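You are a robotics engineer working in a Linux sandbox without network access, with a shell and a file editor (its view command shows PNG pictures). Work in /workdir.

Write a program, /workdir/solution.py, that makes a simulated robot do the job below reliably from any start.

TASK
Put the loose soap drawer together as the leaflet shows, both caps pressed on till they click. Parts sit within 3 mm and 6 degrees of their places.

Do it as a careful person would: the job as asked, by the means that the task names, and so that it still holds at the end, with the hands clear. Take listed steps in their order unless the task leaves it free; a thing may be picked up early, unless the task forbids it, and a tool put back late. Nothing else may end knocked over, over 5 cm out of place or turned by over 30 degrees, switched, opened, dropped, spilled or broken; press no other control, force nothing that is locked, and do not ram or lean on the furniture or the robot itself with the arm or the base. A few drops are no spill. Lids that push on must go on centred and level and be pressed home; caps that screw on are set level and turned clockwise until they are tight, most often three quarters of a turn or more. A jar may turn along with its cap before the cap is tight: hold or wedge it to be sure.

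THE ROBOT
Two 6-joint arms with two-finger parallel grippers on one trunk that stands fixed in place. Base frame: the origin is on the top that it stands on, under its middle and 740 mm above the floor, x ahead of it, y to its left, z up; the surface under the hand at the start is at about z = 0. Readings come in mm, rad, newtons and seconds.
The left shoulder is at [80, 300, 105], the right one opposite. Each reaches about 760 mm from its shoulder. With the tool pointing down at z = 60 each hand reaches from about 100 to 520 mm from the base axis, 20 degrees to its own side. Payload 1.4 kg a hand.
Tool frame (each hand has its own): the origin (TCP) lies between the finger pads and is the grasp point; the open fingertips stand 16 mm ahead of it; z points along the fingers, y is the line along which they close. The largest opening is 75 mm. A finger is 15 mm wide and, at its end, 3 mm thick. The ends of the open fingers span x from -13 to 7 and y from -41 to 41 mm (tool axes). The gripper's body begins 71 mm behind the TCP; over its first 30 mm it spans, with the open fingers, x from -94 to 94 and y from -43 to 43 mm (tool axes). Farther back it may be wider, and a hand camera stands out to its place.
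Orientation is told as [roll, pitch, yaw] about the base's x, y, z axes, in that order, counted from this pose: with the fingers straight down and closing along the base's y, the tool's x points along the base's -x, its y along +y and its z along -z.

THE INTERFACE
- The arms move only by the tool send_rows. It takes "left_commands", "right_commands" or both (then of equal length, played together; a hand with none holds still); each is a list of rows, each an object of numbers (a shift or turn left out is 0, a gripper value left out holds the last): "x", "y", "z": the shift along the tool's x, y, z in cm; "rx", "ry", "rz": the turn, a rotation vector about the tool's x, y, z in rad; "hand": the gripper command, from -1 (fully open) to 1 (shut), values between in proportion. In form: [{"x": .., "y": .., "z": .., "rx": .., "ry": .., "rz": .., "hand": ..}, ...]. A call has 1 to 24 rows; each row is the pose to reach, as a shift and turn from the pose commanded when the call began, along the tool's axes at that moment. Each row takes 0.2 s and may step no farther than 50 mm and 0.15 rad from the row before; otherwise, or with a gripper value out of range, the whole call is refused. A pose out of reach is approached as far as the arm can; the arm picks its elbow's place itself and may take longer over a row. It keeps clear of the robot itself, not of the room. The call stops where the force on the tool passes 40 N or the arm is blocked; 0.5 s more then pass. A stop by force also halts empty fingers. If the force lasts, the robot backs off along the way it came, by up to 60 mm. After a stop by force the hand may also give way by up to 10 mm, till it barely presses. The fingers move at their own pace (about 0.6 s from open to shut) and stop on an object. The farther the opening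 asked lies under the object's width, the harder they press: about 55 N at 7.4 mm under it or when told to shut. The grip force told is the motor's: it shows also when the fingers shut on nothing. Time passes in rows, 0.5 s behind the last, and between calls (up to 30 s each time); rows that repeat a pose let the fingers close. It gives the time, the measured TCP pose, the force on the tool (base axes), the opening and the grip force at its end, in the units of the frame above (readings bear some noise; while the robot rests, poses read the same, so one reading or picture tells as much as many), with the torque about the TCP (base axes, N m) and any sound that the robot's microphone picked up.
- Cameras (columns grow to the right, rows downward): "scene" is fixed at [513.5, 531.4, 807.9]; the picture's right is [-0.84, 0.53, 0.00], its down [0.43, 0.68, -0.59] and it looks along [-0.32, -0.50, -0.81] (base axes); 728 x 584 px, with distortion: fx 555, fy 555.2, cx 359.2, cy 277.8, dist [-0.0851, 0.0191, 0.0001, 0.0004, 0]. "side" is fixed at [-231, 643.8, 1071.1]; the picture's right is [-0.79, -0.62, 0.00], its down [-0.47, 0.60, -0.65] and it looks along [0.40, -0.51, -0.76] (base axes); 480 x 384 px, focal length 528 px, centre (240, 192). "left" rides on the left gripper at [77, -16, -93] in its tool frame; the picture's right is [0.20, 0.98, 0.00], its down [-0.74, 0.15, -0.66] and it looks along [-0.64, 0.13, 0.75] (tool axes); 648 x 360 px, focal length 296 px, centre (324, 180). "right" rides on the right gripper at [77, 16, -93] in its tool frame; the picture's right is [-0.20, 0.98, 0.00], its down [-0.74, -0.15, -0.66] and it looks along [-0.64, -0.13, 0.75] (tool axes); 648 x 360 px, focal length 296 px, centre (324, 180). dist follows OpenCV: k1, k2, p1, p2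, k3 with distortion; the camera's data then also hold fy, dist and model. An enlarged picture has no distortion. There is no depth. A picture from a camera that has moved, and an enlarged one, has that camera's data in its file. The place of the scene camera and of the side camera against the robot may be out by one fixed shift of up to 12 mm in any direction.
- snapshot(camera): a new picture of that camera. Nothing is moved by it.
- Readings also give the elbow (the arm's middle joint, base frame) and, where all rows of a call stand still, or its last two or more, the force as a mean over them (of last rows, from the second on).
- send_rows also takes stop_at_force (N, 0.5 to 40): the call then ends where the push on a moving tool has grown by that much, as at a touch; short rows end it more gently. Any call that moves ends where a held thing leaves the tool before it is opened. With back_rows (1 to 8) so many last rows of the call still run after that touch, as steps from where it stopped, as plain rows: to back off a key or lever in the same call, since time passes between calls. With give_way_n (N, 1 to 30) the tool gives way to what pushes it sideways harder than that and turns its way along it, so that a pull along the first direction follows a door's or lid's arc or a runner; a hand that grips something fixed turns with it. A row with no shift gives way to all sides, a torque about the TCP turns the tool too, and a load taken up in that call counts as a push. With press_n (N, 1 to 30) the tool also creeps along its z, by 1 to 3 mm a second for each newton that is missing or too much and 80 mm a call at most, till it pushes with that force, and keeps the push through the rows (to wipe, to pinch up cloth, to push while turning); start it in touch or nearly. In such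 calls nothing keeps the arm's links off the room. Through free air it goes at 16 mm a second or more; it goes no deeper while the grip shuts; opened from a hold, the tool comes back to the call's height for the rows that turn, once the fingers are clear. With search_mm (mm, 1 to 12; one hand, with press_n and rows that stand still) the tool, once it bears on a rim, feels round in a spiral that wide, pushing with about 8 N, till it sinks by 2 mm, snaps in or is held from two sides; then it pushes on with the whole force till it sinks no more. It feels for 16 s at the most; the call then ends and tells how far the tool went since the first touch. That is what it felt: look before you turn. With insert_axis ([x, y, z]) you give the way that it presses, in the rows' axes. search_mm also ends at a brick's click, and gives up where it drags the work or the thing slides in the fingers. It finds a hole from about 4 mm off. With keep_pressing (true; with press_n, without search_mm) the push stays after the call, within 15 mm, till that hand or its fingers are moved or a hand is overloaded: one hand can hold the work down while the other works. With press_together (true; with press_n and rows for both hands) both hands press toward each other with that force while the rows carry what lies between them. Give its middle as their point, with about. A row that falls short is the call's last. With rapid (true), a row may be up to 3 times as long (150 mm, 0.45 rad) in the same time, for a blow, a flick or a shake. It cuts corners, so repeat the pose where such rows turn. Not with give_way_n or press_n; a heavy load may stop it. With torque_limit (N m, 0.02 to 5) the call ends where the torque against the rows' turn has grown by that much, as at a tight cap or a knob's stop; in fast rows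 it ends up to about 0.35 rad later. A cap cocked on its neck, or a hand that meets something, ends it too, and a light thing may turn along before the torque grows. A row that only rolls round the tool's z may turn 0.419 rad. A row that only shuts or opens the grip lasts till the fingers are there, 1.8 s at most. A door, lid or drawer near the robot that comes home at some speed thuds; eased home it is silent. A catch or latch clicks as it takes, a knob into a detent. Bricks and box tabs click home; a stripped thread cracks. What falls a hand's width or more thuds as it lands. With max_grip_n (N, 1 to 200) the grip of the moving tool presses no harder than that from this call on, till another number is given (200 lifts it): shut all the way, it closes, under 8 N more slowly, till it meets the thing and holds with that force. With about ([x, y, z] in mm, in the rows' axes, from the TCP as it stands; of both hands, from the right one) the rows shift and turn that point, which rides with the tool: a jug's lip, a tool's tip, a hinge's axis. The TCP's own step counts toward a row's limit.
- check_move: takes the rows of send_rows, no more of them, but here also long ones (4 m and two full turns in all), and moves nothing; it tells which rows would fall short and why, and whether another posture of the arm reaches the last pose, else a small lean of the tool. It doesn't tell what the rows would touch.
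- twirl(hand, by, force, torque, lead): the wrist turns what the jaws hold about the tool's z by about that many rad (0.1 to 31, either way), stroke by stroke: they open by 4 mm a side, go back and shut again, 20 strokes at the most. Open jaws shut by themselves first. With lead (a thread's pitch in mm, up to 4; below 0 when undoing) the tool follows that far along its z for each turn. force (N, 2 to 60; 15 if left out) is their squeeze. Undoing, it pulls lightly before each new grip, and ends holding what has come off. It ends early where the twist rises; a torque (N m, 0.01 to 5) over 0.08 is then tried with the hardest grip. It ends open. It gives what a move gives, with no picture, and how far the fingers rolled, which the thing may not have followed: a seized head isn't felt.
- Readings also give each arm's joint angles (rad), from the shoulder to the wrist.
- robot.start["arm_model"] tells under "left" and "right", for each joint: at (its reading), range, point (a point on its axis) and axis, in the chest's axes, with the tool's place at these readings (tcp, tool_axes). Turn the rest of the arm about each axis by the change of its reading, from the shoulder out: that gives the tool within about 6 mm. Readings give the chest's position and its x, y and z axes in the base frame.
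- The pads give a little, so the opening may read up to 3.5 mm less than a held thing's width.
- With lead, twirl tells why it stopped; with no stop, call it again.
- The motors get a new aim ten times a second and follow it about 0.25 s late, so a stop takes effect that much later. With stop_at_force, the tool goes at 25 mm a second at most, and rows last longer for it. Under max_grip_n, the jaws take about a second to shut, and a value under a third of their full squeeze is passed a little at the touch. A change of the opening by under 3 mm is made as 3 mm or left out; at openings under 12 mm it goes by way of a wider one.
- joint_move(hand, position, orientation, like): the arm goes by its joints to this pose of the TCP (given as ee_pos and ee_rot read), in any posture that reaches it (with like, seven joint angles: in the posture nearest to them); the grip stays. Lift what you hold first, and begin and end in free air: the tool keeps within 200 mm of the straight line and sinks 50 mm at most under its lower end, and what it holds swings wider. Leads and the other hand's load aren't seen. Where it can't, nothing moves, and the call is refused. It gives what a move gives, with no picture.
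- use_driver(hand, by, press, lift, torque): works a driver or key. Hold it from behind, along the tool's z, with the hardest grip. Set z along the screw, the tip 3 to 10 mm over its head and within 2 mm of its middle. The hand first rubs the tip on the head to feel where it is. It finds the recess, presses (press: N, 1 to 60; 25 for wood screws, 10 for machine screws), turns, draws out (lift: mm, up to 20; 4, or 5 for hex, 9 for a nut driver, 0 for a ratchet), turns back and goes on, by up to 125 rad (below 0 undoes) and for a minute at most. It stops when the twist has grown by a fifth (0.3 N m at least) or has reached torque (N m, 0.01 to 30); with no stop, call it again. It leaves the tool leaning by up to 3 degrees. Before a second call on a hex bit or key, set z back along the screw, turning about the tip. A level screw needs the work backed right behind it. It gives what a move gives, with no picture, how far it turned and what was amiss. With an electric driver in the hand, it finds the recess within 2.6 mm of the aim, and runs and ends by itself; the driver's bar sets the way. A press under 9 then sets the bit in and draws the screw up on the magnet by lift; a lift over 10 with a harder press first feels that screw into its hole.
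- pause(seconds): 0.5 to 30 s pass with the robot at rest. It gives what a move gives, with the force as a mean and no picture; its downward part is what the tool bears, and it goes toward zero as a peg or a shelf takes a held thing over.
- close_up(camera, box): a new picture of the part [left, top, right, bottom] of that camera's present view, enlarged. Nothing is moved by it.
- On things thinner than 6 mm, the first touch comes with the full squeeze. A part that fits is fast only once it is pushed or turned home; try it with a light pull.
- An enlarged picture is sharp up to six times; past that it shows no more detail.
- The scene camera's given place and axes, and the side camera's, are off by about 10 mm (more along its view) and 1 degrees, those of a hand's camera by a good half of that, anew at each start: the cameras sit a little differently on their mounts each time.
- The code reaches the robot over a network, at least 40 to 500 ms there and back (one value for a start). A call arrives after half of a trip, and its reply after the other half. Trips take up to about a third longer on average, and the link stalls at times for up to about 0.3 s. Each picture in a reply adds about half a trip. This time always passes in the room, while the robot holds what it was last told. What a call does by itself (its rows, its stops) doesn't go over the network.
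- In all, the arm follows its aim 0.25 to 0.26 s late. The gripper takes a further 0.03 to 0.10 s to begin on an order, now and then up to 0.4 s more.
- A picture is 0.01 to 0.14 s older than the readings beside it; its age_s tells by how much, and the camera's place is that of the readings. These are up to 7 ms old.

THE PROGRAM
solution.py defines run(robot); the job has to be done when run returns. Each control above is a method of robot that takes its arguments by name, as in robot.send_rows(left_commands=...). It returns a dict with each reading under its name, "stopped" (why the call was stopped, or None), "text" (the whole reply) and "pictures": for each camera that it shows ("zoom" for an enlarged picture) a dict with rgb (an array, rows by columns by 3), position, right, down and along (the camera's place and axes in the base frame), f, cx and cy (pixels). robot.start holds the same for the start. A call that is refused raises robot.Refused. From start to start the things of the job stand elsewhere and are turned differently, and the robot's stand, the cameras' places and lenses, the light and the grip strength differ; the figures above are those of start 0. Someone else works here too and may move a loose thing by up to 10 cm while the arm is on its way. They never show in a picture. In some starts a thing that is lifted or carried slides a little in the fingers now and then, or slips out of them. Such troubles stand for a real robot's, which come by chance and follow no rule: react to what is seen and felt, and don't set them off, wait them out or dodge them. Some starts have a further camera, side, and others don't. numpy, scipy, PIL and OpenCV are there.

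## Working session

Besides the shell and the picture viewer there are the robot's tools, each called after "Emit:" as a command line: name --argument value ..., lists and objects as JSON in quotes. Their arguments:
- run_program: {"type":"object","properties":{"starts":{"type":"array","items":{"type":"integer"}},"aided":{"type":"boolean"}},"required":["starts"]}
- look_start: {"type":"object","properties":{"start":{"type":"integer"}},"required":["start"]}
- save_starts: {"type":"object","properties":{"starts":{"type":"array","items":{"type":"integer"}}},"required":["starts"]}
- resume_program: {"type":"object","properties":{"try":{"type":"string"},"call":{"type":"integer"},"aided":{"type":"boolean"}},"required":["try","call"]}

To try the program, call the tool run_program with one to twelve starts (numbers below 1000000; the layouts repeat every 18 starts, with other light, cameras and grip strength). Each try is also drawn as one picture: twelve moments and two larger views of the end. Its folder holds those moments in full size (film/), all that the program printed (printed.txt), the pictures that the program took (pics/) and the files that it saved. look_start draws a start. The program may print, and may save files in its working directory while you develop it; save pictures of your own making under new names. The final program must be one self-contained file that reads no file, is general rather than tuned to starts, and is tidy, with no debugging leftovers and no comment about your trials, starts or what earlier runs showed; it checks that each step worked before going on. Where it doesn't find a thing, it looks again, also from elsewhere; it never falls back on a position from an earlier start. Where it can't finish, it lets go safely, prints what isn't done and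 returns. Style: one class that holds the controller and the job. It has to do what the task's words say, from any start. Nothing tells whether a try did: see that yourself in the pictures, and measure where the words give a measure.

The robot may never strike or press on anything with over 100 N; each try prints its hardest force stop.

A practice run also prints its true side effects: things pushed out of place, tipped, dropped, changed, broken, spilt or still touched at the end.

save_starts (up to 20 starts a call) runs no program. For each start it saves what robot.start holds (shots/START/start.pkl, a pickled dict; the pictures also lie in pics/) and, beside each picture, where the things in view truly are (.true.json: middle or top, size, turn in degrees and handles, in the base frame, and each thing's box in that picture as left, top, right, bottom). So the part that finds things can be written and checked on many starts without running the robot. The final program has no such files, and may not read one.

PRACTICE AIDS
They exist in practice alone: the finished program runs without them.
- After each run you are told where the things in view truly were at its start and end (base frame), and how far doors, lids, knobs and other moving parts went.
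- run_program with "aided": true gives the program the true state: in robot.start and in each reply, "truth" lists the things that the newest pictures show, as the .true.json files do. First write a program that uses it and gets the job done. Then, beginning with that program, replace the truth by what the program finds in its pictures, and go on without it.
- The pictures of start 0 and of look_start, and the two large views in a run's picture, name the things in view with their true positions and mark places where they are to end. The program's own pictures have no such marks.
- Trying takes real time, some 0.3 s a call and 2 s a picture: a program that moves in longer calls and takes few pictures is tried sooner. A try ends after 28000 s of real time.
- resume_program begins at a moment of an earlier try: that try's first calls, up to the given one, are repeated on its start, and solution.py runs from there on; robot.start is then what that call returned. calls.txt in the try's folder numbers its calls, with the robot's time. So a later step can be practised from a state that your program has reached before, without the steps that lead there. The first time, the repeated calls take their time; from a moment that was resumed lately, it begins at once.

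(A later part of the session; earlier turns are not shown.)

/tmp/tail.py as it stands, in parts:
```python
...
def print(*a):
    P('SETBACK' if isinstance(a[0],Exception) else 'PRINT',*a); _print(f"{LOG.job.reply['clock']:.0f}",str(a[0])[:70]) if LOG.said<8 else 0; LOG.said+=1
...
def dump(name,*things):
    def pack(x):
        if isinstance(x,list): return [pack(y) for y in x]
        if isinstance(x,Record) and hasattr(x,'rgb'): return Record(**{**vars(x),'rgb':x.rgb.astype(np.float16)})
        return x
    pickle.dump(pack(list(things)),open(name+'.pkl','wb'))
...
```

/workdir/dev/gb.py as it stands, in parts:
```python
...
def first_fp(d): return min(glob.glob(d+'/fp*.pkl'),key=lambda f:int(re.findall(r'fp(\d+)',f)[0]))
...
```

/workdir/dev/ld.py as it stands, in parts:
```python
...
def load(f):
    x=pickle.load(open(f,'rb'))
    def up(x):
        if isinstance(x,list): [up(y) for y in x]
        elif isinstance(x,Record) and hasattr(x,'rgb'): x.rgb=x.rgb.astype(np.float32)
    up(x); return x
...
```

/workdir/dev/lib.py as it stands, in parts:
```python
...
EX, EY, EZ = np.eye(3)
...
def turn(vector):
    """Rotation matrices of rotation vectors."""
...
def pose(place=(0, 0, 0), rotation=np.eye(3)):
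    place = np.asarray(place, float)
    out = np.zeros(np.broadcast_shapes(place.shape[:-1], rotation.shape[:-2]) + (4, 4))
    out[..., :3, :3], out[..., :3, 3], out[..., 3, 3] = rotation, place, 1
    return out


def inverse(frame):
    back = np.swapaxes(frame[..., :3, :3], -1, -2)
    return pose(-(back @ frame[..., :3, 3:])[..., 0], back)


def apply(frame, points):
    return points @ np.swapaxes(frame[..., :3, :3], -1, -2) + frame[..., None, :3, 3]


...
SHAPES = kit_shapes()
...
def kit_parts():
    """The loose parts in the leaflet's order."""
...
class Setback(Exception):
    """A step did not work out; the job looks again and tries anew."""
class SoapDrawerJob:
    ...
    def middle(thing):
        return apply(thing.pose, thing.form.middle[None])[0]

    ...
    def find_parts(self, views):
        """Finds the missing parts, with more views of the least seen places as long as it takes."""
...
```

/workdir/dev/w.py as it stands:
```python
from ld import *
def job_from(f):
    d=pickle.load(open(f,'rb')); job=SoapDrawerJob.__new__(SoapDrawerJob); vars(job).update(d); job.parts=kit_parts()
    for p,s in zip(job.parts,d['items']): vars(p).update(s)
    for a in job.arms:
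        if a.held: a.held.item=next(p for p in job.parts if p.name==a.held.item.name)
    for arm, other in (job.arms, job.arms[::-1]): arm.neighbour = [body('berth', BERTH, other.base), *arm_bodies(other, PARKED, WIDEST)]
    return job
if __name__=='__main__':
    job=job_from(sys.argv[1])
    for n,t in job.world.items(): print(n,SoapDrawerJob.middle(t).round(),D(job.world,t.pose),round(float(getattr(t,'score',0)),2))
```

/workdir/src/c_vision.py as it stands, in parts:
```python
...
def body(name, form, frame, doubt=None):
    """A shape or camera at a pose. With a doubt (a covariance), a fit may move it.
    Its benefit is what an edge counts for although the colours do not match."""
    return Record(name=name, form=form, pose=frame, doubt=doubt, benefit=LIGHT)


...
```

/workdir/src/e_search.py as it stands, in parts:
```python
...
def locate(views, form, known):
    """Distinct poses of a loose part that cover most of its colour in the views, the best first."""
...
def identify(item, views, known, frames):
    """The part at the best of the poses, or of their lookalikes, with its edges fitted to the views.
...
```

```bash
cd /workdir && cat src/g_core.py
```

```text
# ---------------------------------------------------------------- the controller and the job

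FRICTION = np.array([0.7, 2.5, 1.2, 6.8, 7.5, 8.2]) / 1000      # how far each joint trails its aim
PARKED = np.array([0.0, -0.25, 1.4, 1.45, 0.0, 0.0])
TOUR = [(420, 240), (330, 40), (400, -170), (190, -170), (230, 330)]
OUTSIDE = body("outside", shape("", pair(-300, 900, 520, 900, 0, 900, y=0) + pair(-300, 270, 430, 900, 250, 900, y=0)
                                + [box(-400, -190, -900, 900, 0, 900)]), pose())
BERTH = shape("", [rod(0, 0, 66, -105, 330)])       # what the robot keeps free round the foot of an arm
LOW_AIR = body("low air", shape("", [box(110, 700, -700, 700, 0, 75)]), pose())
FAR_SIDE = body("far side", shape("", [box(450, 700, -700, 700, 0, 320)]), pose())


class Setback(Exception):
    """A step did not work out; the job looks again and tries anew."""


class SoapDrawerJob:
    def __init__(self, robot):
        self.robot, self.reply, self.pictures = robot, robot.start, robot.start["pictures"]
        self.parts = kit_parts()
        self.arms = [self.new_arm(hand) for hand in ("left", "right")]
        for arm, other in (self.arms, self.arms[::-1]):
            arm.neighbour = [body("berth", BERTH, other.base), *arm_bodies(other, PARKED, WIDEST)]
        self.fixed = {name: body(name, None, camera_pose(picture), spread(13, 1.6))
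                      for name, picture in self.pictures.items() if name in ("scene", "side")}
        self.gains = {name: np.ones(3, np.float32) for name in self.pictures}
        self.world = {name: body(name, SHAPES[name], pose()) for name in ("table", "mast")}
        self.seated, self.clicks = set(), 0

    def new_arm(self, hand):
        start = self.robot.start
        points = np.array(start["arm_model"][hand]["point"])
        nominal = Record(base=pose(np.r_[points[0, :2], points[1, 2]] + start["chest position"]),
                         offsets=np.zeros(6), soft=False)
        joints = joints_for(nominal, self.read_tool(hand))
        arm = Record(hand=hand, nominal=nominal, first=joints, joints=joints, width=start[f"{hand}_width"],
                     seen_mount=inverse(self.read_tool(hand)) @ camera_pose(self.pictures[hand]),
                     errors=np.zeros(len(ARM_DOUBT)), sightings=[], slip=pose(), held=None,
                     lead=np.zeros(6), moves=0)
        calibrate(arm)
        return arm

    # ------------------------------------------------------------ state

    def read_tool(self, hand):
        roll, pitch, yaw = self.reply[f"{hand}_ee_rot"]
        return pose(self.reply[f"{hand}_ee_pos"], turn(yaw * EZ) @ turn(pitch * EY) @ turn(roll * EX) @ DOWN)

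    def tool(self, arm):
        """The tool's true pose: by the calibrated arm, and by what its camera last saw nearby."""
        return arm.slip @ tool_at(arm, arm.joints)

    def other(self, arm):
        return self.arms[arm is self.arms[0]]

    def holder(self, item):
        return next((arm for arm in self.arms if arm.held and arm.held.item is item), None)

    def scene(self, but=None):
        return [thing for name, thing in self.world.items() if name != but]

    def missing(self):
        return [item for item in self.parts if item.name not in self.world]

    def loose(self):
        return [item for item in self.parts if item.name not in self.seated]

    def in_drawer(self, item):
        if item.name not in self.world:
            return False
        place = apply(inverse(self.world["drawer"].pose), self.middle(self.world[item.name])[None])
        return (np.abs(place) < HOLLOW + 30 * EZ).all()

    def bodies(self, arm):
        return gripper_bodies(arm.hand, self.tool(arm), arm.width) + arm_bodies(arm, arm.joints, arm.width)[4:]

    @staticmethod
    def load(arm):
        return placed(inverse(arm.held.hold), arm.held.item.balls) if arm.held else NO_LOAD

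    def obstacles(self, arm):
        """What an arm has to keep clear of, with the space where things may be that are not yet found."""
        unknown = [LOW_AIR] * bool(self.missing()) + [FAR_SIDE] * ("leaflet" not in self.world)
        return self.scene(arm.held and arm.held.item.name) + [OUTSIDE] + unknown + self.bodies(self.other(arm))

    # ------------------------------------------------------------ moving

    def note(self, reply):
        """Takes in the readings of a reply."""
        self.reply = reply
        self.clicks += any(sound in str(reply.get("heard")) for sound in ("snap", "click"))
        for arm in self.arms:
            joints = joints_for(arm.nominal, self.read_tool(arm.hand))
            arm.joints, arm.width = np.where(np.isnan(joints), arm.joints, joints), reply[f"{arm.hand}_width"]
            if arm.held:
                self.world[arm.held.item.name].pose = self.tool(arm) @ inverse(arm.held.hold)

    def send(self, arm, way, opening=None, touching=False, **options):
        """Plays joint readings, one to a row, each joint led by what its friction takes. Tells whether it was stopped.

        Rows count from the arm's aim, which is not told: it is taken to lie ahead of the readings by the lead.
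        What free moves fall short by corrects that guess, the less the more of them there have been."""
        way, aims, base = np.vstack([way] + [way[-1]] * 3), [], tool_at(arm.nominal, arm.joints + arm.lead)
        lead, arm.lead = arm.lead, np.zeros(6)
        for joints, step in zip(way, np.diff(way, axis=0, prepend=[arm.joints])):
            lead = np.clip(lead + 6 * step, -FRICTION, FRICTION)
            aims.append(tool_at(arm.nominal, joints + lead))
        for first in range(0, len(aims), 24):
            moves = inverse(base) @ np.array(aims[first:first + 24])
            rows = [dict(zip(("x", "y", "z", "rx", "ry", "rz"), np.r_[move[:3, 3] / 10, turn_vector(move)].tolist()))
                    for move in moves]
            if opening is not None:
                rows[0]["hand"] = float(np.clip(1 - 2 * opening / WIDEST, -1, 1))
            try:
                self.note(self.robot.send_rows(**{f"{arm.hand}_commands": rows}, **options))
            except self.robot.Refused as refusal:
                raise Setback(f"a move was refused: {refusal}") from None
            base = base @ moves[-1]
            if self.reply["stopped"]:
                arm.moves = 0
                break
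        else:
            arm.moves += 1
            learned = 0.1 if touching else max(1 / arm.moves, 0.25)
            arm.lead = lead + (1 - learned) * np.clip(way[-1] - arm.joints, -0.025, 0.025)
        self.carry(arm)
        return bool(self.reply["stopped"])

    def carry(self, arm):
        """Moves a held part along with the hand, and notices when it is gone."""
        if arm.held:
            item, width = arm.held.item, arm.held.width
            self.world[item.name].pose = self.tool(arm) @ inverse(arm.held.hold)
            if arm.width < max(width - 6, 0.3 * width) or "left the" in (self.reply["stopped"] or ""):
                arm.held = None
                self.forget(item)
                raise Setback(f"the {item.name} has slipped from the {arm.hand} hand")

    def way_to(self, arm, goal, opening=None):
        """A free way to the goal's joint angles, or None. The other arm makes room if it can."""
        other, width, load = self.other(arm), max(arm.width, opening or 0), self.load(arm)
        yielding = goal is not PARKED and not other.held
        if yielding and clearance(arm_balls(arm, goal, width, load), self.bodies(other), 50) < 45:
            self.park(other)
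        way = route(arm, goal, width, load, self.obstacles(arm))
        if way is None and yielding:
            self.park(other)
            way = route(arm, goal, width, load, self.obstacles(arm))
        return way

    def travel(self, arm, goal, opening=None, way=None):
        """Goes through free air to the goal's joint angles."""
        if not leeway(goal) > 0:
            raise Setback(f"the {arm.hand} arm cannot reach")
        for _ in range(2):
            way = self.way_to(arm, goal, opening) if way is None else way
            if way is None:
                raise Setback(f"the {arm.hand} arm has no free way")
            arm.slip, arm.moves = pose(), 0
            if self.send(arm, paced(arm, np.vstack([arm.joints, way])), opening):
                raise Setback(f"the {arm.hand} arm was stopped on its way: {self.reply['stopped']}")
            if self.miss(arm, tool_at(arm, goal)) < 12:
                return
            way = None
        raise Setback(f"the {arm.hand} arm fell short")

    def park(self, arm):
        if np.abs(arm.joints - PARKED).max() > 0.1:
            self.travel(arm, PARKED)

    def glide(self, arm, goal, pace=10.0, start=None, **options):
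        """Goes straight to a true tool pose, by so many millimetres a row. Tells whether it was stopped."""
        here = self.tool(arm) if start is None else start
        step = step_to(here, goal)
        count = int(max(np.linalg.norm(step[:3]) / pace, np.linalg.norm(step[3:]) / 0.08)) + 1
        way = joints_for(arm, inverse(arm.slip) @ nudged(here, np.linspace(0, 1, count + 1)[1:, None] * step))
        if np.isnan(way).any() or leeway(way[-1]) < 0.005:
            raise Setback(f"the {arm.hand} arm cannot reach")
        return self.send(arm, way, **options)

    def miss(self, arm, goal):
        """How far the tool is from a pose, in millimetres at its tip and a hand's width from there."""
        step = step_to(self.tool(arm), goal)
        return max(np.linalg.norm(step[:3]), 80 * np.linalg.norm(step[3:]))

    def settle(self, arm, goal, within):
        """Friction lets the tool come to rest a little off, and differently each time: tries until it is close."""
        for lap in range(5):
            if self.miss(arm, goal) < within * (1 + 0.15 * lap):
                break
            if self.glide(arm, goal):
                raise Setback(f"the {arm.hand} hand has met something")

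    def back_off(self, arm, shift, **options):
        """Shifts the tool as far along a line as the arm reaches."""
        goals = shifted(self.tool(arm), np.outer([1, 0.85, 0.7, 0.55, 0.4, 0.2], shift))
        able = leeway(joints_for(arm, inverse(arm.slip) @ goals)) > 0.01
        if able.any():
            self.glide(arm, goals[able.argmax()], **options)

    def set_fingers(self, arm, opening):
        self.send(arm, [arm.joints], opening, True)

    # ------------------------------------------------------------ looking

    def lens(self, name, joints=None):
        """A camera's whole view as it is now, or with its arm at other joint angles, but for the picture."""
        arm = next((arm for arm in self.arms if arm.hand == name), None)
        arms = [thing for each in self.arms if each is not arm for thing in self.bodies(each)]
        if arm is None:
            return view(self.pictures[name], self.gains[name], Record(**vars(self.fixed[name]), arm=None), arms)
        joints = arm.joints if joints is None else joints
        camera = expected_camera(arm, joints)
        camera.pose, camera.joints, camera.arm = arm.slip @ camera.pose, joints, arm
        riders = gripper_bodies(name, inverse(arm.mount), arm.width)[:3]
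        return view(self.pictures[name], self.gains[name], camera, arms + arm_bodies(arm, joints, 0)[4:7], riders)

    def shoot(self, lens, point=None, radius=0.0):
        """A new view through a lens: its whole picture, or a ball about a point enlarged."""
        middle, half = lens.size / 2, lens.size / 2
        if point is not None:
            middle, depth = project(lens, point)
            half = lens.size * np.clip(radius * lens.f / depth / lens.size[1], 1 / 12, 1 / 2)
            middle = np.clip(middle, half, lens.size - half)
        corners = np.r_[middle - half, middle + half].round().astype(int).tolist()
        picture = self.robot.close_up(camera=lens.camera.name, box=corners)["pictures"]["zoom"]
        return view(picture, self.gains[lens.camera.name], lens.camera, lens.arms, lens.riders)

    def shows(self, lens, points, but=None):
        """The share of the points that a lens has in sight."""
        pixel, depth = project(lens, points)
        hit = cast(self.scene(but) + blockers(lens), lens.camera.pose[:3, 3], pixel_rays(lens, pixel))[0]
        return np.mean(in_frame(lens, pixel, 8) & (depth > 30) & (hit > depth - 4))

    def landmarks(self):
        return [thing for name, thing in self.world.items() if name in ("drawer", "board", "clips") or name in self.seated]

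    def anchor(self, seen):
        """Finds a view's camera against the drawer and its board. Tells whether that worked."""
        camera, marks, found = seen.camera, self.landmarks(), []
        start, doubt = camera.pose, camera.doubt
        for wide in (False, True)[int(np.trace(doubt[3:, 3:]) > np.radians(1.0) ** 2):]:
            camera.pose, camera.doubt = start, doubt
            if wide:
                camera.doubt = doubt + spread(2.5, 0.5)
                search([seen], camera, marks, self.scene())
                camera.doubt = doubt / 6 + ARM_PLAY
            fit([seen], marks, self.scene())
            found.append(dict(vars(camera), score=camera.score - 0.02 * len(found)))
            if camera.score > 0.82:
                break
        vars(camera).update(max(found, key=lambda state: state["score"]))
        if camera.count < 60 or camera.score < 0.55:
            camera.pose, camera.doubt = start, doubt
            return False
        camera.doubt = 3 * camera.left
        return True

    def glance(self, arm):
        """A hand's whole view, which also adds to the calibration of its arm."""
        seen = self.shoot(self.lens(arm.hand))
        camera = seen.camera
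        if self.anchor(seen) and camera.count > 150:
            arm.sightings.append((camera.joints, camera.pose, camera.left))
            calibrate(arm)
            arm.slip = pose()
        self.follow(camera)
        return seen

    def follow(self, camera):
        """Takes a hand's pose from where its camera has been found."""
        if camera.arm:
            camera.arm.slip = camera.pose @ inverse(tool_at(camera.arm, camera.joints) @ camera.arm.mount)

    def look_from(self, arm, points, near, far, judge=None, but=None, steep=(0.6, 1.45), opening=None):
        """Brings a hand's camera to where it sees the points. The judge adds a cost for each place."""
        target, others = points.mean(0), self.bodies(self.other(arm))
        joints, eyes = vantages(arm, target, near, far, steep)
        hidden = np.mean([cast(self.scene(but) + others, point, eyes - point)[0] < 1 for point in points], axis=0)
        cost = 0.2 * np.abs(joints - arm.joints).sum(1) + 0.1 / leeway(joints) + 5 * hidden + (judge(eyes) if judge else 0)
        obstacles, width, choices = self.obstacles(arm), max(arm.width, opening or 0), []
        for index in np.argsort(cost)[:min(300, (hidden < 0.9).sum())]:
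            if (clearance(arm_balls(arm, joints[index], width), others, 47) > 46
                    and room_for(arm, joints[index][None], width, obstacles, 26)[0] > 25):
                share = self.shows(self.lens(arm.hand, joints[index]), points, but)
                choices += [(cost[index] + 5 * (1 - share - hidden[index]), index)] * bool(share)
            if len(choices) > 7:
                break
        for _, index in sorted(choices)[:3]:
            way = self.way_to(arm, joints[index], opening)
            if way is not None:
                self.travel(arm, joints[index], opening, way)
                return True
        return False

    # ------------------------------------------------------------ getting the bearings

    def tour(self, arm):
        """Whole views of spots all over the top. The first ones also show how the hand's camera sits."""
        side, views = np.sign(arm.base[1, 3]), []

        def judge(eyes):
            apart = [np.linalg.norm(eyes - seen.camera.pose[:3, 3], axis=1) for seen in views]
            return np.maximum(60 - side * eyes[:, 1], 0) / 35 - eyes[:, 2] / 200 - np.min(apart + [150 + 0 * eyes[:, 0]], 0) / 100

        self.park(self.other(arm))
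        for index, (x, y) in enumerate(TOUR):
            if self.look_from(arm, np.array([[x, side * y, 20.0]]), 280, 450, judge, opening=WIDEST * (index < 2)):
                views.append(self.shoot(self.lens(arm.hand)))
            if index == 1:
                self.find_mount(arm, views)
        return views

    def find_mount(self, arm, views):
        """Finds how a hand's camera sits, by the open fingers in its pictures."""
        along = np.r_[arm.mount[:3, 2], 0, 0, 0]
        camera = body(arm.hand, None, arm.mount, spread(4.5, 0.55) + 8 ** 2 * np.outer(along, along))
        fingers = gripper_bodies(arm.hand, pose(), arm.width)
        own = [Record(**{**vars(seen), "camera": camera, "arms": [], "riders": []}) for seen in views]
        own.append(view(self.pictures[arm.hand], self.gains[arm.hand], camera))
        search(own, camera, fingers[:2], fingers[:3])
        camera.doubt = spread(2.5, 0.5)
        fit(own, fingers[:2], fingers[:3], 4)
        if camera.score < 0.35:
            raise Setback(f"the {arm.hand} camera does not see its fingers")
        arm.seen_mount = camera.pose
        calibrate(arm)
        for seen in views:
            seen.riders = gripper_bodies(arm.hand, inverse(arm.mount), arm.width)[:3]
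            seen.camera.pose = tool_at(arm, seen.camera.joints) @ arm.mount

    def get_bearings(self, views, reach):
        """Finds the drawer, and against it the cameras of the views and both arms. Tells whether all that fits."""
        for arm in self.arms:
            arm.errors, arm.sightings = np.zeros(len(ARM_DOUBT)), []
            calibrate(arm)
        for seen in views:
            seen.camera.pose = expected_camera(seen.camera.arm, seen.camera.joints).pose
        frame = locate_board(views)
        for slack in (spread([5, reach, 5], 1.2), spread(3, 0.8), spread(2, 0.6)):
            self.world.update({name: body(name, SHAPES[name], frame) for name in ("drawer", "board", "clips")})
            for arm in self.arms:
                found = []
                for seen in [seen for seen in views if seen.camera.arm is arm]:
                    expected = expected_camera(arm, seen.camera.joints)
                    seen.camera.pose, seen.camera.doubt = expected.pose, expected.doubt + slack
                    if self.anchor(seen):
                        found.append((seen.camera.joints, seen.camera.pose, seen.camera.left))
                arm.sightings = found
                calibrate(arm)
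            frame = self.recentre() @ frame
        self.world.update({name: body(name, SHAPES[name], frame) for name in ("drawer", "board", "clips")})
        for seen in views:
            seen.camera.pose = expected_camera(seen.camera.arm, seen.camera.joints).pose
            seen.camera.doubt = 2 * ARM_PLAY
            self.anchor(seen)
        return all(sum((seen.camera.score - 0.68) * seen.camera.count for seen in views if seen.camera.arm is arm) > 0
                   for arm in self.arms)

    def recentre(self):
        """Shifts and turns all that was found, so that the hands began where they were read."""
        found = np.array([tool_at(arm, arm.first)[:3, 3] for arm in self.arms])
        read = np.array([tool_at(arm.nominal, arm.first)[:3, 3] for arm in self.arms])
        swing = turn(EZ * np.cross(unit(found[0] - found[1]), unit(read[0] - read[1])))
        move = pose((read.mean(0) - swing @ found.mean(0)) * [1, 1, 0], swing)
        for arm in self.arms:
            arm.sightings = [(joints, move @ frame, left) for joints, frame, left in arm.sightings]
            calibrate(arm)
        return move

    def survey(self):
        """Looks over the whole top and finds the drawer, the leaflet and the parts."""
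        views = [seen for arm in self.arms for seen in self.tour(arm)]
        self.park(self.arms[1])
        if not any(self.get_bearings(views, reach) for reach in range(10, 40, 4)):
            raise Setback("the hands' cameras do not find the drawer")
        for name in list(self.fixed):
            seen = self.shoot(self.lens(name))
            if self.anchor(seen):
                self.fixed[name] = body(name, None, seen.camera.pose, seen.camera.doubt + spread(0.5, 0.03))
                views.append(seen)
            else:
                del self.fixed[name]
        for name in self.gains:
            mine = [seen for seen in views if seen.camera.name == name]
            self.gains[name] = self.gains[name] * (gains := white_balance(mine, self.scene()))
            for seen in mine:
                seen.rgb = seen.rgb * gains
        self.world["leaflet"] = locate_leaflet(views, self.scene(), self.world["drawer"].pose)
        self.attempt(self.find_parts, views)
```

```bash
cd /workdir && cat dev/ed.py dev/gb.py dev/tail_log.py dev/tail_a.py; ls runs | tail -30; ls runs/023_start189 | head -80
```

```text
def sub(f,*pairs):
    s=open(f).read()
    for a,b in zip(pairs[::2],pairs[1::2]):
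        assert a in s,(f,a)
        s=s.replace(a,b)
    open(f,'w').write(s)
def cut(f,a,b,new):
    s=open(f).read(); i=s.index(a); j=s.index(b,i) if b else len(s); open(f,'w').write(s[:i]+new+s[j:])
import sys; sys.path.insert(0,'/workdir/dev')
from w import *
import re
def first_fp(d): return min(glob.glob(d+'/fp*.pkl'),key=lambda f:int(re.findall(r'fp(\d+)',f)[0]))
def reset(f):
    views,world=load(f)
    job=SoapDrawerJob.__new__(SoapDrawerJob); job.parts=[]; job.seated=set()
    job.world={n:world[n] for n in('table','mast')}
    fixed=[v for v in views if v.camera.name not in('left','right')]
    views=[v for v in views if v.camera.name in('left','right')]
    job.arms=[[v.camera.arm for v in views if v.camera.name==n][0] for n in('left','right')]
    for a in job.arms: a.errors=0*a.errors; a.sightings=[]; a.slip=pose(); calibrate(a)
    for v in views: v.camera.pose=tool_at(v.camera.arm,v.camera.joints)@v.camera.arm.mount
    return job,views,world
if __name__=='__main__':
    reps=int(sys.argv[1])
    for d in sys.argv[2:]:
        for rep in range(reps):
            job,views,world=reset(first_fp(d)); t=time.time()
            lib.CHANCE.bit_generator.state=np.random.default_rng(rep).bit_generator.state
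            fr=locate_board(views)
            lib.CHANCE.bit_generator.state=np.random.default_rng(rep).bit_generator.state
            try: e="" if job.get_bearings(views,10) else "BAD"
            except Setback as x: e=str(x)
            print(d[-12:],'board',D(job.world,fr),'vs run',D(world,job.world['drawer'].pose),' '.join(f"{v.camera.score:.2f}/{v.camera.count}" for v in views),f'{time.time()-t:.0f}s',e,flush=True)
import pickle, time, os, traceback
np.set_printoptions(precision=2,suppress=True,linewidth=200)
LOG=Record(depth=0,n=0,job=None,save=True)
def _draw(seen,things,scene):
    im=np.clip(seen.rgb,0,255).astype(np.uint8).copy()
    for t in things:
        l=outline(seen,t,scene,pitch=6,most=1500)
        if len(l.index)<3: continue
        for p in l.pixel:
            q=np.round(p).astype(int); im[q[1],q[0]:q[0]+2]=(255,255,0) if t is things[0] else (255,0,0)
    return cv2.resize(im,(648,int(648*im.shape[0]/im.shape[1])))
def _mont(I,name):
    if not I: return
    h=max(i.shape[0] for i in I); I=[np.pad(i,((0,h-i.shape[0]),(0,0),(0,0))) for i in I]
    while len(I)%2: I.append(0*I[0])
    cv2.imwrite(name,np.vstack([np.hstack(I[k:k+2]) for k in range(0,len(I),2)])[:,:,::-1],[cv2.IMWRITE_JPEG_QUALITY,88])
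_print=print; _out=open('log.txt','w')
def P(*a): _print(f"{LOG.job.reply['clock']:6.1f}#{LOG.calls}"+' '*LOG.depth,*a,flush=True,file=_out)
def print(*a):
    P('SETBACK' if isinstance(a[0],Exception) else 'PRINT',*a); _print(f"{LOG.job.reply['clock']:.0f}",str(a[0])[:70]) if LOG.said<8 else 0; LOG.said+=1
LOG.said=0
def dump(name,*things):
    def pack(x):
        if isinstance(x,list): return [pack(y) for y in x]
        if isinstance(x,Record) and hasattr(x,'rgb'): return Record(**{**vars(x),'rgb':x.rgb.astype(np.float16)})
        return x
    pickle.dump(pack(list(things)),open(name+'.pkl','wb'))
def D(job,F):
    F=inverse(job.world['drawer'].pose)@F; return f"{F[:3,3].round(1)}{np.degrees(turn_vector(F)).round(1)}"
def wrap(name,before=None,after=None):
    f=getattr(SoapDrawerJob,name)
    def g(self,*a,**k):
        if before: before(self,*a,**k)
        LOG.depth+=1
        try: r=f(self,*a,**k)
        except Setback as e:
            LOG.depth-=1
            if name=='measure': _m(self,None,*a,**k)
            raise
        LOG.depth-=1
        if after: after(self,r,*a,**k)
        return r
    setattr(SoapDrawerJob,name,g)
def _m(job,r,item,views,doubt,marks,hide=0):
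    t=job.world[item.name]; LOG.n+=1
    P(f'm{LOG.n}',''.join(getattr(v.camera,'name','fr')[:2]+' ' for v in views),f'{t.score:.2f}/{t.count}','moved',r and round(r,1),D(job,t.pose),[round(float(getattr(v.camera,"score",0)),2) for v in views])
    if r is None or r>5: dump(f'm{LOG.n}',item.name,views,doubt,marks,job.world)
    if LOG.save: _mont([_draw(v,[t]+marks,job.scene()) for v in views],f'm{LOG.n}.jpg')
wrap('measure',None,_m)
wrap('best_way',None,lambda j,r,item,*a: P('way',item.name,r.arm.hand,r.step.__name__,f'{r.cost:.1f}',r.details[1] if len(r.details)==2 else ''))
wrap('take',lambda j,arm,item,grip,w,t=None: P('take',arm.hand,item.name,grip[:3,3].round(),grip[:3,2],w,'' if t is None else ('TIGHT',t[:3,3].round(),t[:3,2])),lambda j,r,arm,*a: P('got',arm.width))
for _n in ('insert','set_down','hand_over','lower','push','let_go','press','get_clear','drag','work_free','put_aside','check_all'):
    wrap(_n,(lambda n: lambda j,*a,**k: P(n))(_n)); getattr(SoapDrawerJob,_n).__name__=_n
wrap('inspect',None,lambda j,r,item: P('inspected',item.name,D(j,j.world[item.name].pose),round(j.world[item.name].score,2),np.round(j.world[item.name].lead)))
wrap('forget',lambda j,item: P('forget',item.name))
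wrap('look_about',lambda j,v,l,lap: P('look_about',[i.name for i in j.missing()]))
def _g(j,r,arm,goal,*a,**k):
    s=step_to(j.tool(arm),goal)
    if LOG.glides or r: P('glide',arm.hand[0],s[:3].round(1),np.degrees(s[3:]).round(1),'F',np.array(j.reply[arm.hand+'_contact_force']),D(j,j.world[arm.held.item.name].pose) if arm.held else '',k or '',(j.reply['stopped'] or '')[:70])
wrap('glide',None,_g)
_ident=identify
def identify(item,views,known,frames):
    r=_ident(item,views,known,frames)
    if len(views)<7 and LOG.save:
        LOG.n+=1; P(f'i{LOG.n}',item.name,f'{r.score:.2f}/{r.count} lead {r.lead:.0f}'); _mont([_draw(v,[r],known+[r]) for v in views],f'm{LOG.n}.jpg')
    return r
class Counted:
    def __init__(s,r): s.r=r; s.start=r.start; s.Refused=r.Refused; LOG.calls=0; s.keys=set(r.start)
    def __getattr__(s,n):
        f=getattr(s.r,n)
        def g(**k):
            out=f(**k); LOG.calls+=1
            new=[l for l in out['text'].splitlines() if not l.startswith(('clock','left','right','chest','stopped','truth','picture','zoom')) and l.strip()]
            if new and n=='send_rows': P('TEXT',new[:3])
            return out
        return g
def checkpoint(job,name):
    d={k:v for k,v in vars(job).items() if k not in('robot','reply','parts','pictures')}
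    d['items']=[{k:getattr(p,k) for k in('setbacks','last','clicked','presses')} for p in job.parts]; d['calls']=LOG.calls
    pickle.dump(d,open(name+'.pkl','wb'))
wrap('advance',lambda j,item,due: checkpoint(j,f'ck{LOG.calls}'))
_tg=tight_grip
def tight_grip(arm,item,frame,shifts,obstacles):
    r=_tg(arm,item,frame,shifts,obstacles); P('tight',arm.hand,len(shifts),len(obstacles),round(r.margin,1),r.shift.round(),r.width); return r
wrap('survey',None,lambda j,r: P('surveyed',[(i.name[:6],round(float(j.world[i.name].score),2)) for i in j.parts if i.name in j.world]))
LOG.glides=True
wrap('sits',None,lambda j,r,item: r and P('SITS',item.name,D(j,j.world[item.name].pose)))
_travel=SoapDrawerJob.travel
def travel(self,arm,goal,*a,**k):
    try: return _travel(self,arm,goal,*a,**k)
    except Setback as e: P('travel',arm.hand,e,goal,arm.joints,[l for l in self.reply['text'].splitlines() if not l.startswith(('clock','left_','right_','chest'))]); raise
SoapDrawerJob.travel=travel
wrap('glance',None,lambda j,r,arm: P('glance',arm.hand[0],f'{r.camera.score:.2f}/{r.camera.count}',np.round(step_to(tool_at(arm,arm.joints),j.tool(arm))[:3],1)))
wrap('misfit',None,lambda j,r,item: r[1]<20 and P('misfit',item.name,np.round(r,1)))
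wrap('find_parts',lambda j,views: dump(f'fp{LOG.calls}',views,j.world))
wrap('check_all',None,lambda j,r: P('checked',[i.name for i in j.parts if i.name not in j.seated]))
def resume(robot,f):
    import sys; sys.modules.setdefault('solution',sys.modules.get(__name__))
    d=pickle.load(open(f,'rb')); LOG.job=job=SoapDrawerJob.__new__(SoapDrawerJob); vars(job).update(d); job.parts=kit_parts()
    job.robot=Counted(robot); job.pictures={n:robot.snapshot(camera=n)['pictures'][n] for n in job.gains}
    for p,s in zip(job.parts,d['items']): vars(p).update(s)
    for a in job.arms:
        if a.held: a.held.item=next(p for p in job.parts if p.name==a.held.item.name)
    for arm, other in (job.arms, job.arms[::-1]): arm.neighbour = [body('berth', BERTH, other.base), *arm_bodies(other, PARKED, WIDEST)]
    job.note(robot.start); return job
def begin(robot):
    LOG.job=job=SoapDrawerJob(Counted(robot)); return job
def run(robot):
    job=begin(robot)
    try: job.run()
    except Exception: P(traceback.format_exc()); _print(traceback.format_exc()[-500:])
    _print('seated',len(job.seated),'cpu',round(time.process_time()))
017_start4
017_start8
018_start3
019_start10
019_start3
019_start4
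019_start8
020_start180
020_start181
020_start182
020_start183
020_start184
020_start185
020_start186
020_start188
021_start180
022_start187
022_start189
022_start190
022_start191
022_start192
022_start193
022_start194
022_start195
022_start196
022_start197
022_start198
022_start201
023_start189
023_start198
calls.txt
ck120.pkl
ck127.pkl
ck133.pkl
ck139.pkl
ck151.pkl
ck173.pkl
ck179.pkl
ck190.pkl
ck21.pkl
ck213.pkl
ck220.pkl
ck228.pkl
ck234.pkl
ck245.pkl
ck260.pkl
ck28.pkl
ck281.pkl
ck287.pkl
ck299.pkl
ck323.pkl
ck339.pkl
ck350.pkl
ck366.pkl
ck388.pkl
ck394.pkl
ck40.pkl
ck403.pkl
ck425.pkl
ck431.pkl
ck440.pkl
ck463.pkl
ck64.pkl
ck70.pkl
ck80.pkl
film
film.png
fp21.pkl
fp224.pkl
log.txt
m1.jpg
m10.jpg
m11.jpg
m12.jpg
m13.jpg
m14.jpg
m15.jpg
m16.jpg
m17.jpg
m18.jpg
m19.jpg
m2.jpg
m20.jpg
m21.jpg
m22.jpg
m23.jpg
m24.jpg
m25.jpg
m26.jpg
m27.jpg
m28.jpg
m29.jpg
m3.jpg
m30.jpg
m31.jpg
m32.jpg
m33.jpg
m34.jpg
m35.jpg
m36.jpg
m37.jpg
m38.jpg
m39.jpg
m4.jpg
m40.jpg
m41.jpg
m42.jpg
m43.jpg
m44.jpg
m45.jpg
```

```bash
cd /workdir && ls shots | tr '\n' ' '; ls shots/9 shots/9/pics; python3 -c "
import json
d=json.load(open('shots/9/pics/000_scene.true.json'))
for t in (d if isinstance(d,list) else d['things']): print(json.dumps(t)[:260])
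"; ls runs/*/fp*.pkl | tr '\n' ' '; cat dev/ld.py dev/w.py
```

```text
0 1 10 1003 11 12 13 14 15 16 17 18 19 2 20 3 31 4 49 5 6 7 8 9 shots/9:
pics
start.pkl

shots/9/pics:
000_left.json
000_left.png
000_left.true.json
000_right.json
000_right.png
000_right.true.json
000_scene.json
000_scene.png
000_scene.true.json
000_side.json
000_side.png
000_side.true.json
{"name": "long divider", "centre": [423.0, 192.0, 40.0], "size": [14.0, 183.0, 55.0], "yaw": -101.0, "tilt": 0, "foot_top_z": [12.0, 67.0], "box": [315, 364, 445, 486]}
{"name": "short divider", "centre": [502.0, 284.0, 40.0], "size": [57.0, 4.0, 55.0], "yaw": -101.0, "tilt": 0, "foot_top_z": [12.0, 67.0], "box": [395, 475, 447, 551]}
{"name": "liquid gate", "centre": [423.0, 299.0, 40.0], "size": [81.0, 4.0, 55.0], "yaw": -101.0, "tilt": 0, "foot_top_z": [12.0, 67.0], "box": [441, 423, 514, 508]}
{"name": "softener cup", "centre": [313.0, -104.0, 39.0], "size": [53.0, 106.0, 54.0], "yaw": 177.0, "tilt": 0, "foot_top_z": [12.0, 66.0], "box": [205, 246, 289, 308]}
{"name": "prewash sieve", "centre": [286.0, -209.0, 38.0], "size": [52.0, 57.0, 52.0], "yaw": -101.0, "tilt": 0, "foot_top_z": [12.0, 64.0], "box": [183, 226, 227, 273]}
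{"name": "level float", "centre": [309.0, 398.0, 11.0], "size": [24.0, 24.0, 22.0], "yaw": -103.0, "tilt": 0, "foot_top_z": [0.0, 22.0], "box": [595, 439, 624, 471]}
{"name": "drawer front panel", "centre": [457.0, -186.0, 47.0], "size": [176.0, 21.0, 70.0], "yaw": -101.0, "tilt": 0, "foot_top_z": [12.0, 82.0], "box": [79, 251, 168, 359]}
{"name": "siphon cap", "centre": [386.0, -92.0, 22.0], "size": [19.0, 19.0, 42.0], "yaw": -34.0, "tilt": 90, "foot_top_z": [12.0, 31.0], "box": [203, 302, 230, 329]}
{"name": "release catch", "centre": [353.0, -319.0, 9.0], "size": [18.0, 18.0, 20.0], "yaw": -5.0, "tilt": 90, "foot_top_z": [-2.0, 19.0], "box": [116, 250, 134, 266]}
{"name": "small yellow t-shirt", "centre": [423.0, 540.0, 30.0], "corners": [[516.0, 524.0, 26.0], [399.0, 642.0, 5.0], [314.0, 527.0, 5.0], [422.0, 463.0, 63.0]], "top_z": 100.0, "own_corners": [[367.0, 534.0, 1.0], [391.0, 593.0, 1.0], [423.0, 637.0, 1.0], [
{"name": "soap drawer", "centre": [406.0, 48.0, 42.0], "size": [164.0, 190.0, 60.0], "yaw": -101.0, "tilt": 0, "foot_top_z": [12.0, 72.0], "box": [179, 273, 398, 454]}
{"name": "soap drawer parts board", "centre": [396.0, 49.0, 12.0], "size": [660.0, 270.0, 24.0], "yaw": -101.0, "tilt": 0, "foot_top_z": [0.0, 24.0], "box": [68, 227, 605, 588]}
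{"name": "soap drawer leaflet", "centre": [654.0, 6.0, 133.0], "size": [420.0, 193.0, 265.0], "yaw": -100.0, "tilt": 0, "foot_top_z": [0.0, 265.0], "box": [-30, 283, 311, 591]}
runs/015_start10/fp21.pkl runs/015_start3/fp21.pkl runs/015_start4/fp21.pkl runs/015_start4/fp217.pkl runs/015_start8/fp21.pkl runs/017_start10/fp21.pkl runs/017_start10/fp84.pkl runs/017_start3/fp21.pkl runs/017_start3/fp261.pkl runs/017_start3/fp299.pkl runs/017_start3/fp325.pkl runs/017_start3/fp349.pkl runs/017_start3/fp392.pkl runs/017_start3/fp440.pkl runs/017_start3/fp483.pkl runs/017_start4/fp202.pkl runs/017_start4/fp21.pkl runs/017_start4/fp300.pkl runs/017_start8/fp21.pkl runs/020_start180/fp171.pkl runs/020_start180/fp21.pkl runs/020_start181/fp21.pkl runs/020_start181/fp84.pkl runs/020_start182/fp21.pkl runs/020_start182/fp302.pkl runs/020_start182/fp346.pkl runs/020_start182/fp371.pkl runs/020_start182/fp397.pkl runs/020_start182/fp421.pkl runs/020_start182/fp445.pkl runs/020_start182/fp469.pkl runs/020_start182/fp493.pkl runs/020_start182/fp518.pkl runs/020_start182/fp543.pkl runs/020_start183/fp21.pkl runs/020_start184/fp21.pkl runs/020_start184/fp249.pkl runs/020_start185/fp21.pkl runs/020_start185/fp40.pkl runs/020_start186/fp21.pkl runs/020_start188/fp21.pkl runs/021_start180/fp3.pkl runs/022_start187/fp21.pkl runs/022_start189/fp21.pkl runs/022_start190/fp21.pkl runs/022_start191/fp21.pkl runs/022_start192/fp21.pkl runs/022_start193/fp103.pkl runs/022_start193/fp133.pkl runs/022_start193/fp175.pkl runs/022_start193/fp21.pkl runs/022_start193/fp66.pkl runs/022_start194/fp21.pkl runs/022_start195/fp21.pkl runs/022_start196/fp104.pkl runs/022_start196/fp21.pkl runs/022_start196/fp83.pkl runs/022_start197/fp21.pkl runs/022_start198/fp21.pkl runs/022_start201/fp21.pkl runs/022_start201/fp53.pkl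 runs/023_start189/fp21.pkl runs/023_start189/fp224.pkl runs/023_start198/fp21.pkl import sys,pickle,glob,time; sys.path.insert(0,'/workdir/dev')
from lib import *
import lib, __main__; sys.modules["solution"]=lib
np.set_printoptions(precision=2,suppress=True,linewidth=220)
def load(f):
    x=pickle.load(open(f,'rb'))
    def up(x):
        if isinstance(x,list): [up(y) for y in x]
        elif isinstance(x,Record) and hasattr(x,'rgb'): x.rgb=x.rgb.astype(np.float32)
    up(x); return x
def draw(seen,things,scene,w=648):
    im=np.clip(seen.rgb,0,255).astype(np.uint8).copy()
    for t in things:
        l=outline(seen,t,scene,pitch=6,most=1500)
        if len(l.index)<3: continue
        for p in l.pixel:
            q=np.round(p).astype(int); im[q[1],q[0]:q[0]+2]=(255,255,0) if t is things[0] else (255,0,0)
    return cv2.resize(im,(w,int(w*im.shape[0]/im.shape[1])))
def mont(I,name,c=2):
    h=max(i.shape[0] for i in I); I=[np.pad(i,((0,h-i.shape[0]),(0,0),(0,0))) for i in I]
    while len(I)%c: I.append(0*I[0])
    cv2.imwrite(name,np.vstack([np.hstack(I[k:k+c]) for k in range(0,len(I),c)])[:,:,::-1],[cv2.IMWRITE_JPEG_QUALITY,88])
def D(world,F):
    F=inverse(world['drawer'].pose)@F; return f"{F[:3,3].round(1)}{np.degrees(turn_vector(F)).round(1)}"
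from ld import *
def job_from(f):
    d=pickle.load(open(f,'rb')); job=SoapDrawerJob.__new__(SoapDrawerJob); vars(job).update(d); job.parts=kit_parts()
    for p,s in zip(job.parts,d['items']): vars(p).update(s)
    for a in job.arms:
        if a.held: a.held.item=next(p for p in job.parts if p.name==a.held.item.name)
    for arm, other in (job.arms, job.arms[::-1]): arm.neighbour = [body('berth', BERTH, other.base), *arm_bodies(other, PARKED, WIDEST)]
    return job
if __name__=='__main__':
    job=job_from(sys.argv[1])
    for n,t in job.world.items(): print(n,SoapDrawerJob.middle(t).round(),D(job.world,t.pose),round(float(getattr(t,'score',0)),2))
```

```bash
cd /workdir && cat > dev/pn.py <<'EOF'
from gb import *
import json,os
def truth(layout,name):
    out={}
    for f in glob.glob(f'/workdir/shots/{layout}/pics/*.true.json'):
        d=json.load(open(f))
        for t in (d if isinstance(d,list) else d['things']): out[t['name']]=t
    dr=out['soap drawer']; F=pose(np.array(dr['centre'])-[0,0,30],turn(np.radians(dr['yaw']+90)*EZ))
    t=out[name]; return apply(inverse(F),np.array(t['centre'])[None])[0],t['tilt'],t['yaw']-dr['yaw']
def prepared(d):
    views,world=load(first_fp(d)); c=d+'/others.pk'
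    if os.path.exists(c):
        for n,F in pickle.load(open(c,'rb')).items(): world[n]=body(n,SHAPES[n],F)
        return views,world
    job=SoapDrawerJob.__new__(SoapDrawerJob); job.parts=kit_parts()[:-1]; job.seated=set(); job.world=world
    def la(*a): raise Setback('x')
    job.look_about=la
    try: job.find_parts(views)
    except Setback: pass
    pickle.dump({i.name:world[i.name].pose for i in job.parts if i.name in world},open(c,'wb'))
    return views,world
if __name__=='__main__':
    item=kit_parts()[-1]
    for d in sys.argv[2:]:
        views,world=prepared(d); lay=int(d.split('start')[1])%18
        c,tilt,yaw=truth(lay,'drawer front panel'); s=f'{d[-12:]} L{lay:2d} tilt{tilt:3d}'
        for rep in range(int(sys.argv[1])):
            t=time.time(); known=list(world.values())
            fr=locate(views,item.form,known)
            th=identify(item,views,known,fr) if len(fr) or getattr(lib,'RACKED',0) else None
            if th is None: s+=' | NONE'; continue
            F=inverse(world['drawer'].pose)@th.pose
            s+=f" | {np.linalg.norm(apply(F,item.form.middle[None])[0]-c):4.0f}mm t{np.degrees(np.arccos(F[2,2])):3.0f} {th.score:.2f}/{th.count} l{th.lead:.0f}"
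        print(s,f'{time.time()-t:.0f}s',flush=True)
EOF
cd dev; (python3 pn.py 2 ../runs/020_* ../runs/023_* > /tmp/a.txt 2>&1 &) ; python3 pn.py 2 ../runs/022_* ; cat /tmp/a.txt
```

```text
022_start187 L 7 tilt  0 |    2mm t  0 0.97/333 l24 |    2mm t  0 0.96/333 l25 3s
022_start189 L 9 tilt  0 |    0mm t  1 0.91/363 l27 |    0mm t  1 0.91/364 l27 3s
022_start190 L10 tilt  0 |    1mm t  0 0.92/436 l30 |    1mm t  0 0.92/436 l31 3s
022_start191 L11 tilt  0 |    2mm t  0 0.97/346 l24 |    2mm t  0 0.97/346 l21 4s
022_start192 L12 tilt  0 |    6mm t  2 0.87/313 l37 |    5mm t  3 0.84/344 l26 4s
022_start193 L13 tilt  0 |    1mm t  0 0.96/340 l25 |    1mm t  0 0.96/340 l25 4s
022_start194 L14 tilt  0 |    1mm t  0 0.95/363 l44 |    1mm t  0 0.95/363 l43 3s
022_start195 L15 tilt  0 |   12mm t 22 0.69/539 l58 |    7mm t 12 0.77/533 l6 4s
022_start196 L16 tilt  0 |    2mm t  0 0.94/375 l17 |    2mm t  0 0.94/376 l25 2s
022_start197 L17 tilt  0 | NONE |    7mm t  1 0.86/338 l40 2s
022_start198 L 0 tilt  0 |    2mm t  1 0.95/277 l16 |    2mm t  1 0.95/277 l9 3s
022_start201 L 3 tilt  0 |   38mm t  1 0.73/347 l29 |   40mm t  2 0.62/371 l6 3s
020_start180 L 0 tilt  0 |    1mm t  1 0.95/403 l25 |    1mm t  0 0.95/403 l25 4s
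020_start181 L 1 tilt  8 |    2mm t  8 0.88/411 l49 |    2mm t  8 0.88/412 l51 2s
020_start182 L 2 tilt  0 |    1mm t  1 0.90/521 l58 |   10mm t 21 0.77/477 l32 3s
020_start183 L 3 tilt  0 |    1mm t  1 0.85/271 l17 |    1mm t  1 0.85/271 l17 3s
020_start184 L 4 tilt  0 |    4mm t  4 0.76/378 l16 |    1mm t179 0.84/355 l18 3s
020_start185 L 5 tilt  0 |    1mm t  0 0.91/373 l27 |    1mm t  0 0.91/375 l24 4s
020_start186 L 6 tilt  0 |    3mm t  2 0.92/168 l6 |   13mm t178 0.74/164 l8 3s
020_start188 L 8 tilt  0 |    2mm t  1 0.94/375 l19 |    2mm t  1 0.95/375 l19 3s
023_start189 L 9 tilt  0 |    0mm t  1 0.90/371 l27 |    0mm t  0 0.90/358 l25 3s
023_start198 L 0 tilt  0 |    2mm t  1 0.94/281 l9 |    2mm t  1 0.94/281 l12 3s
```

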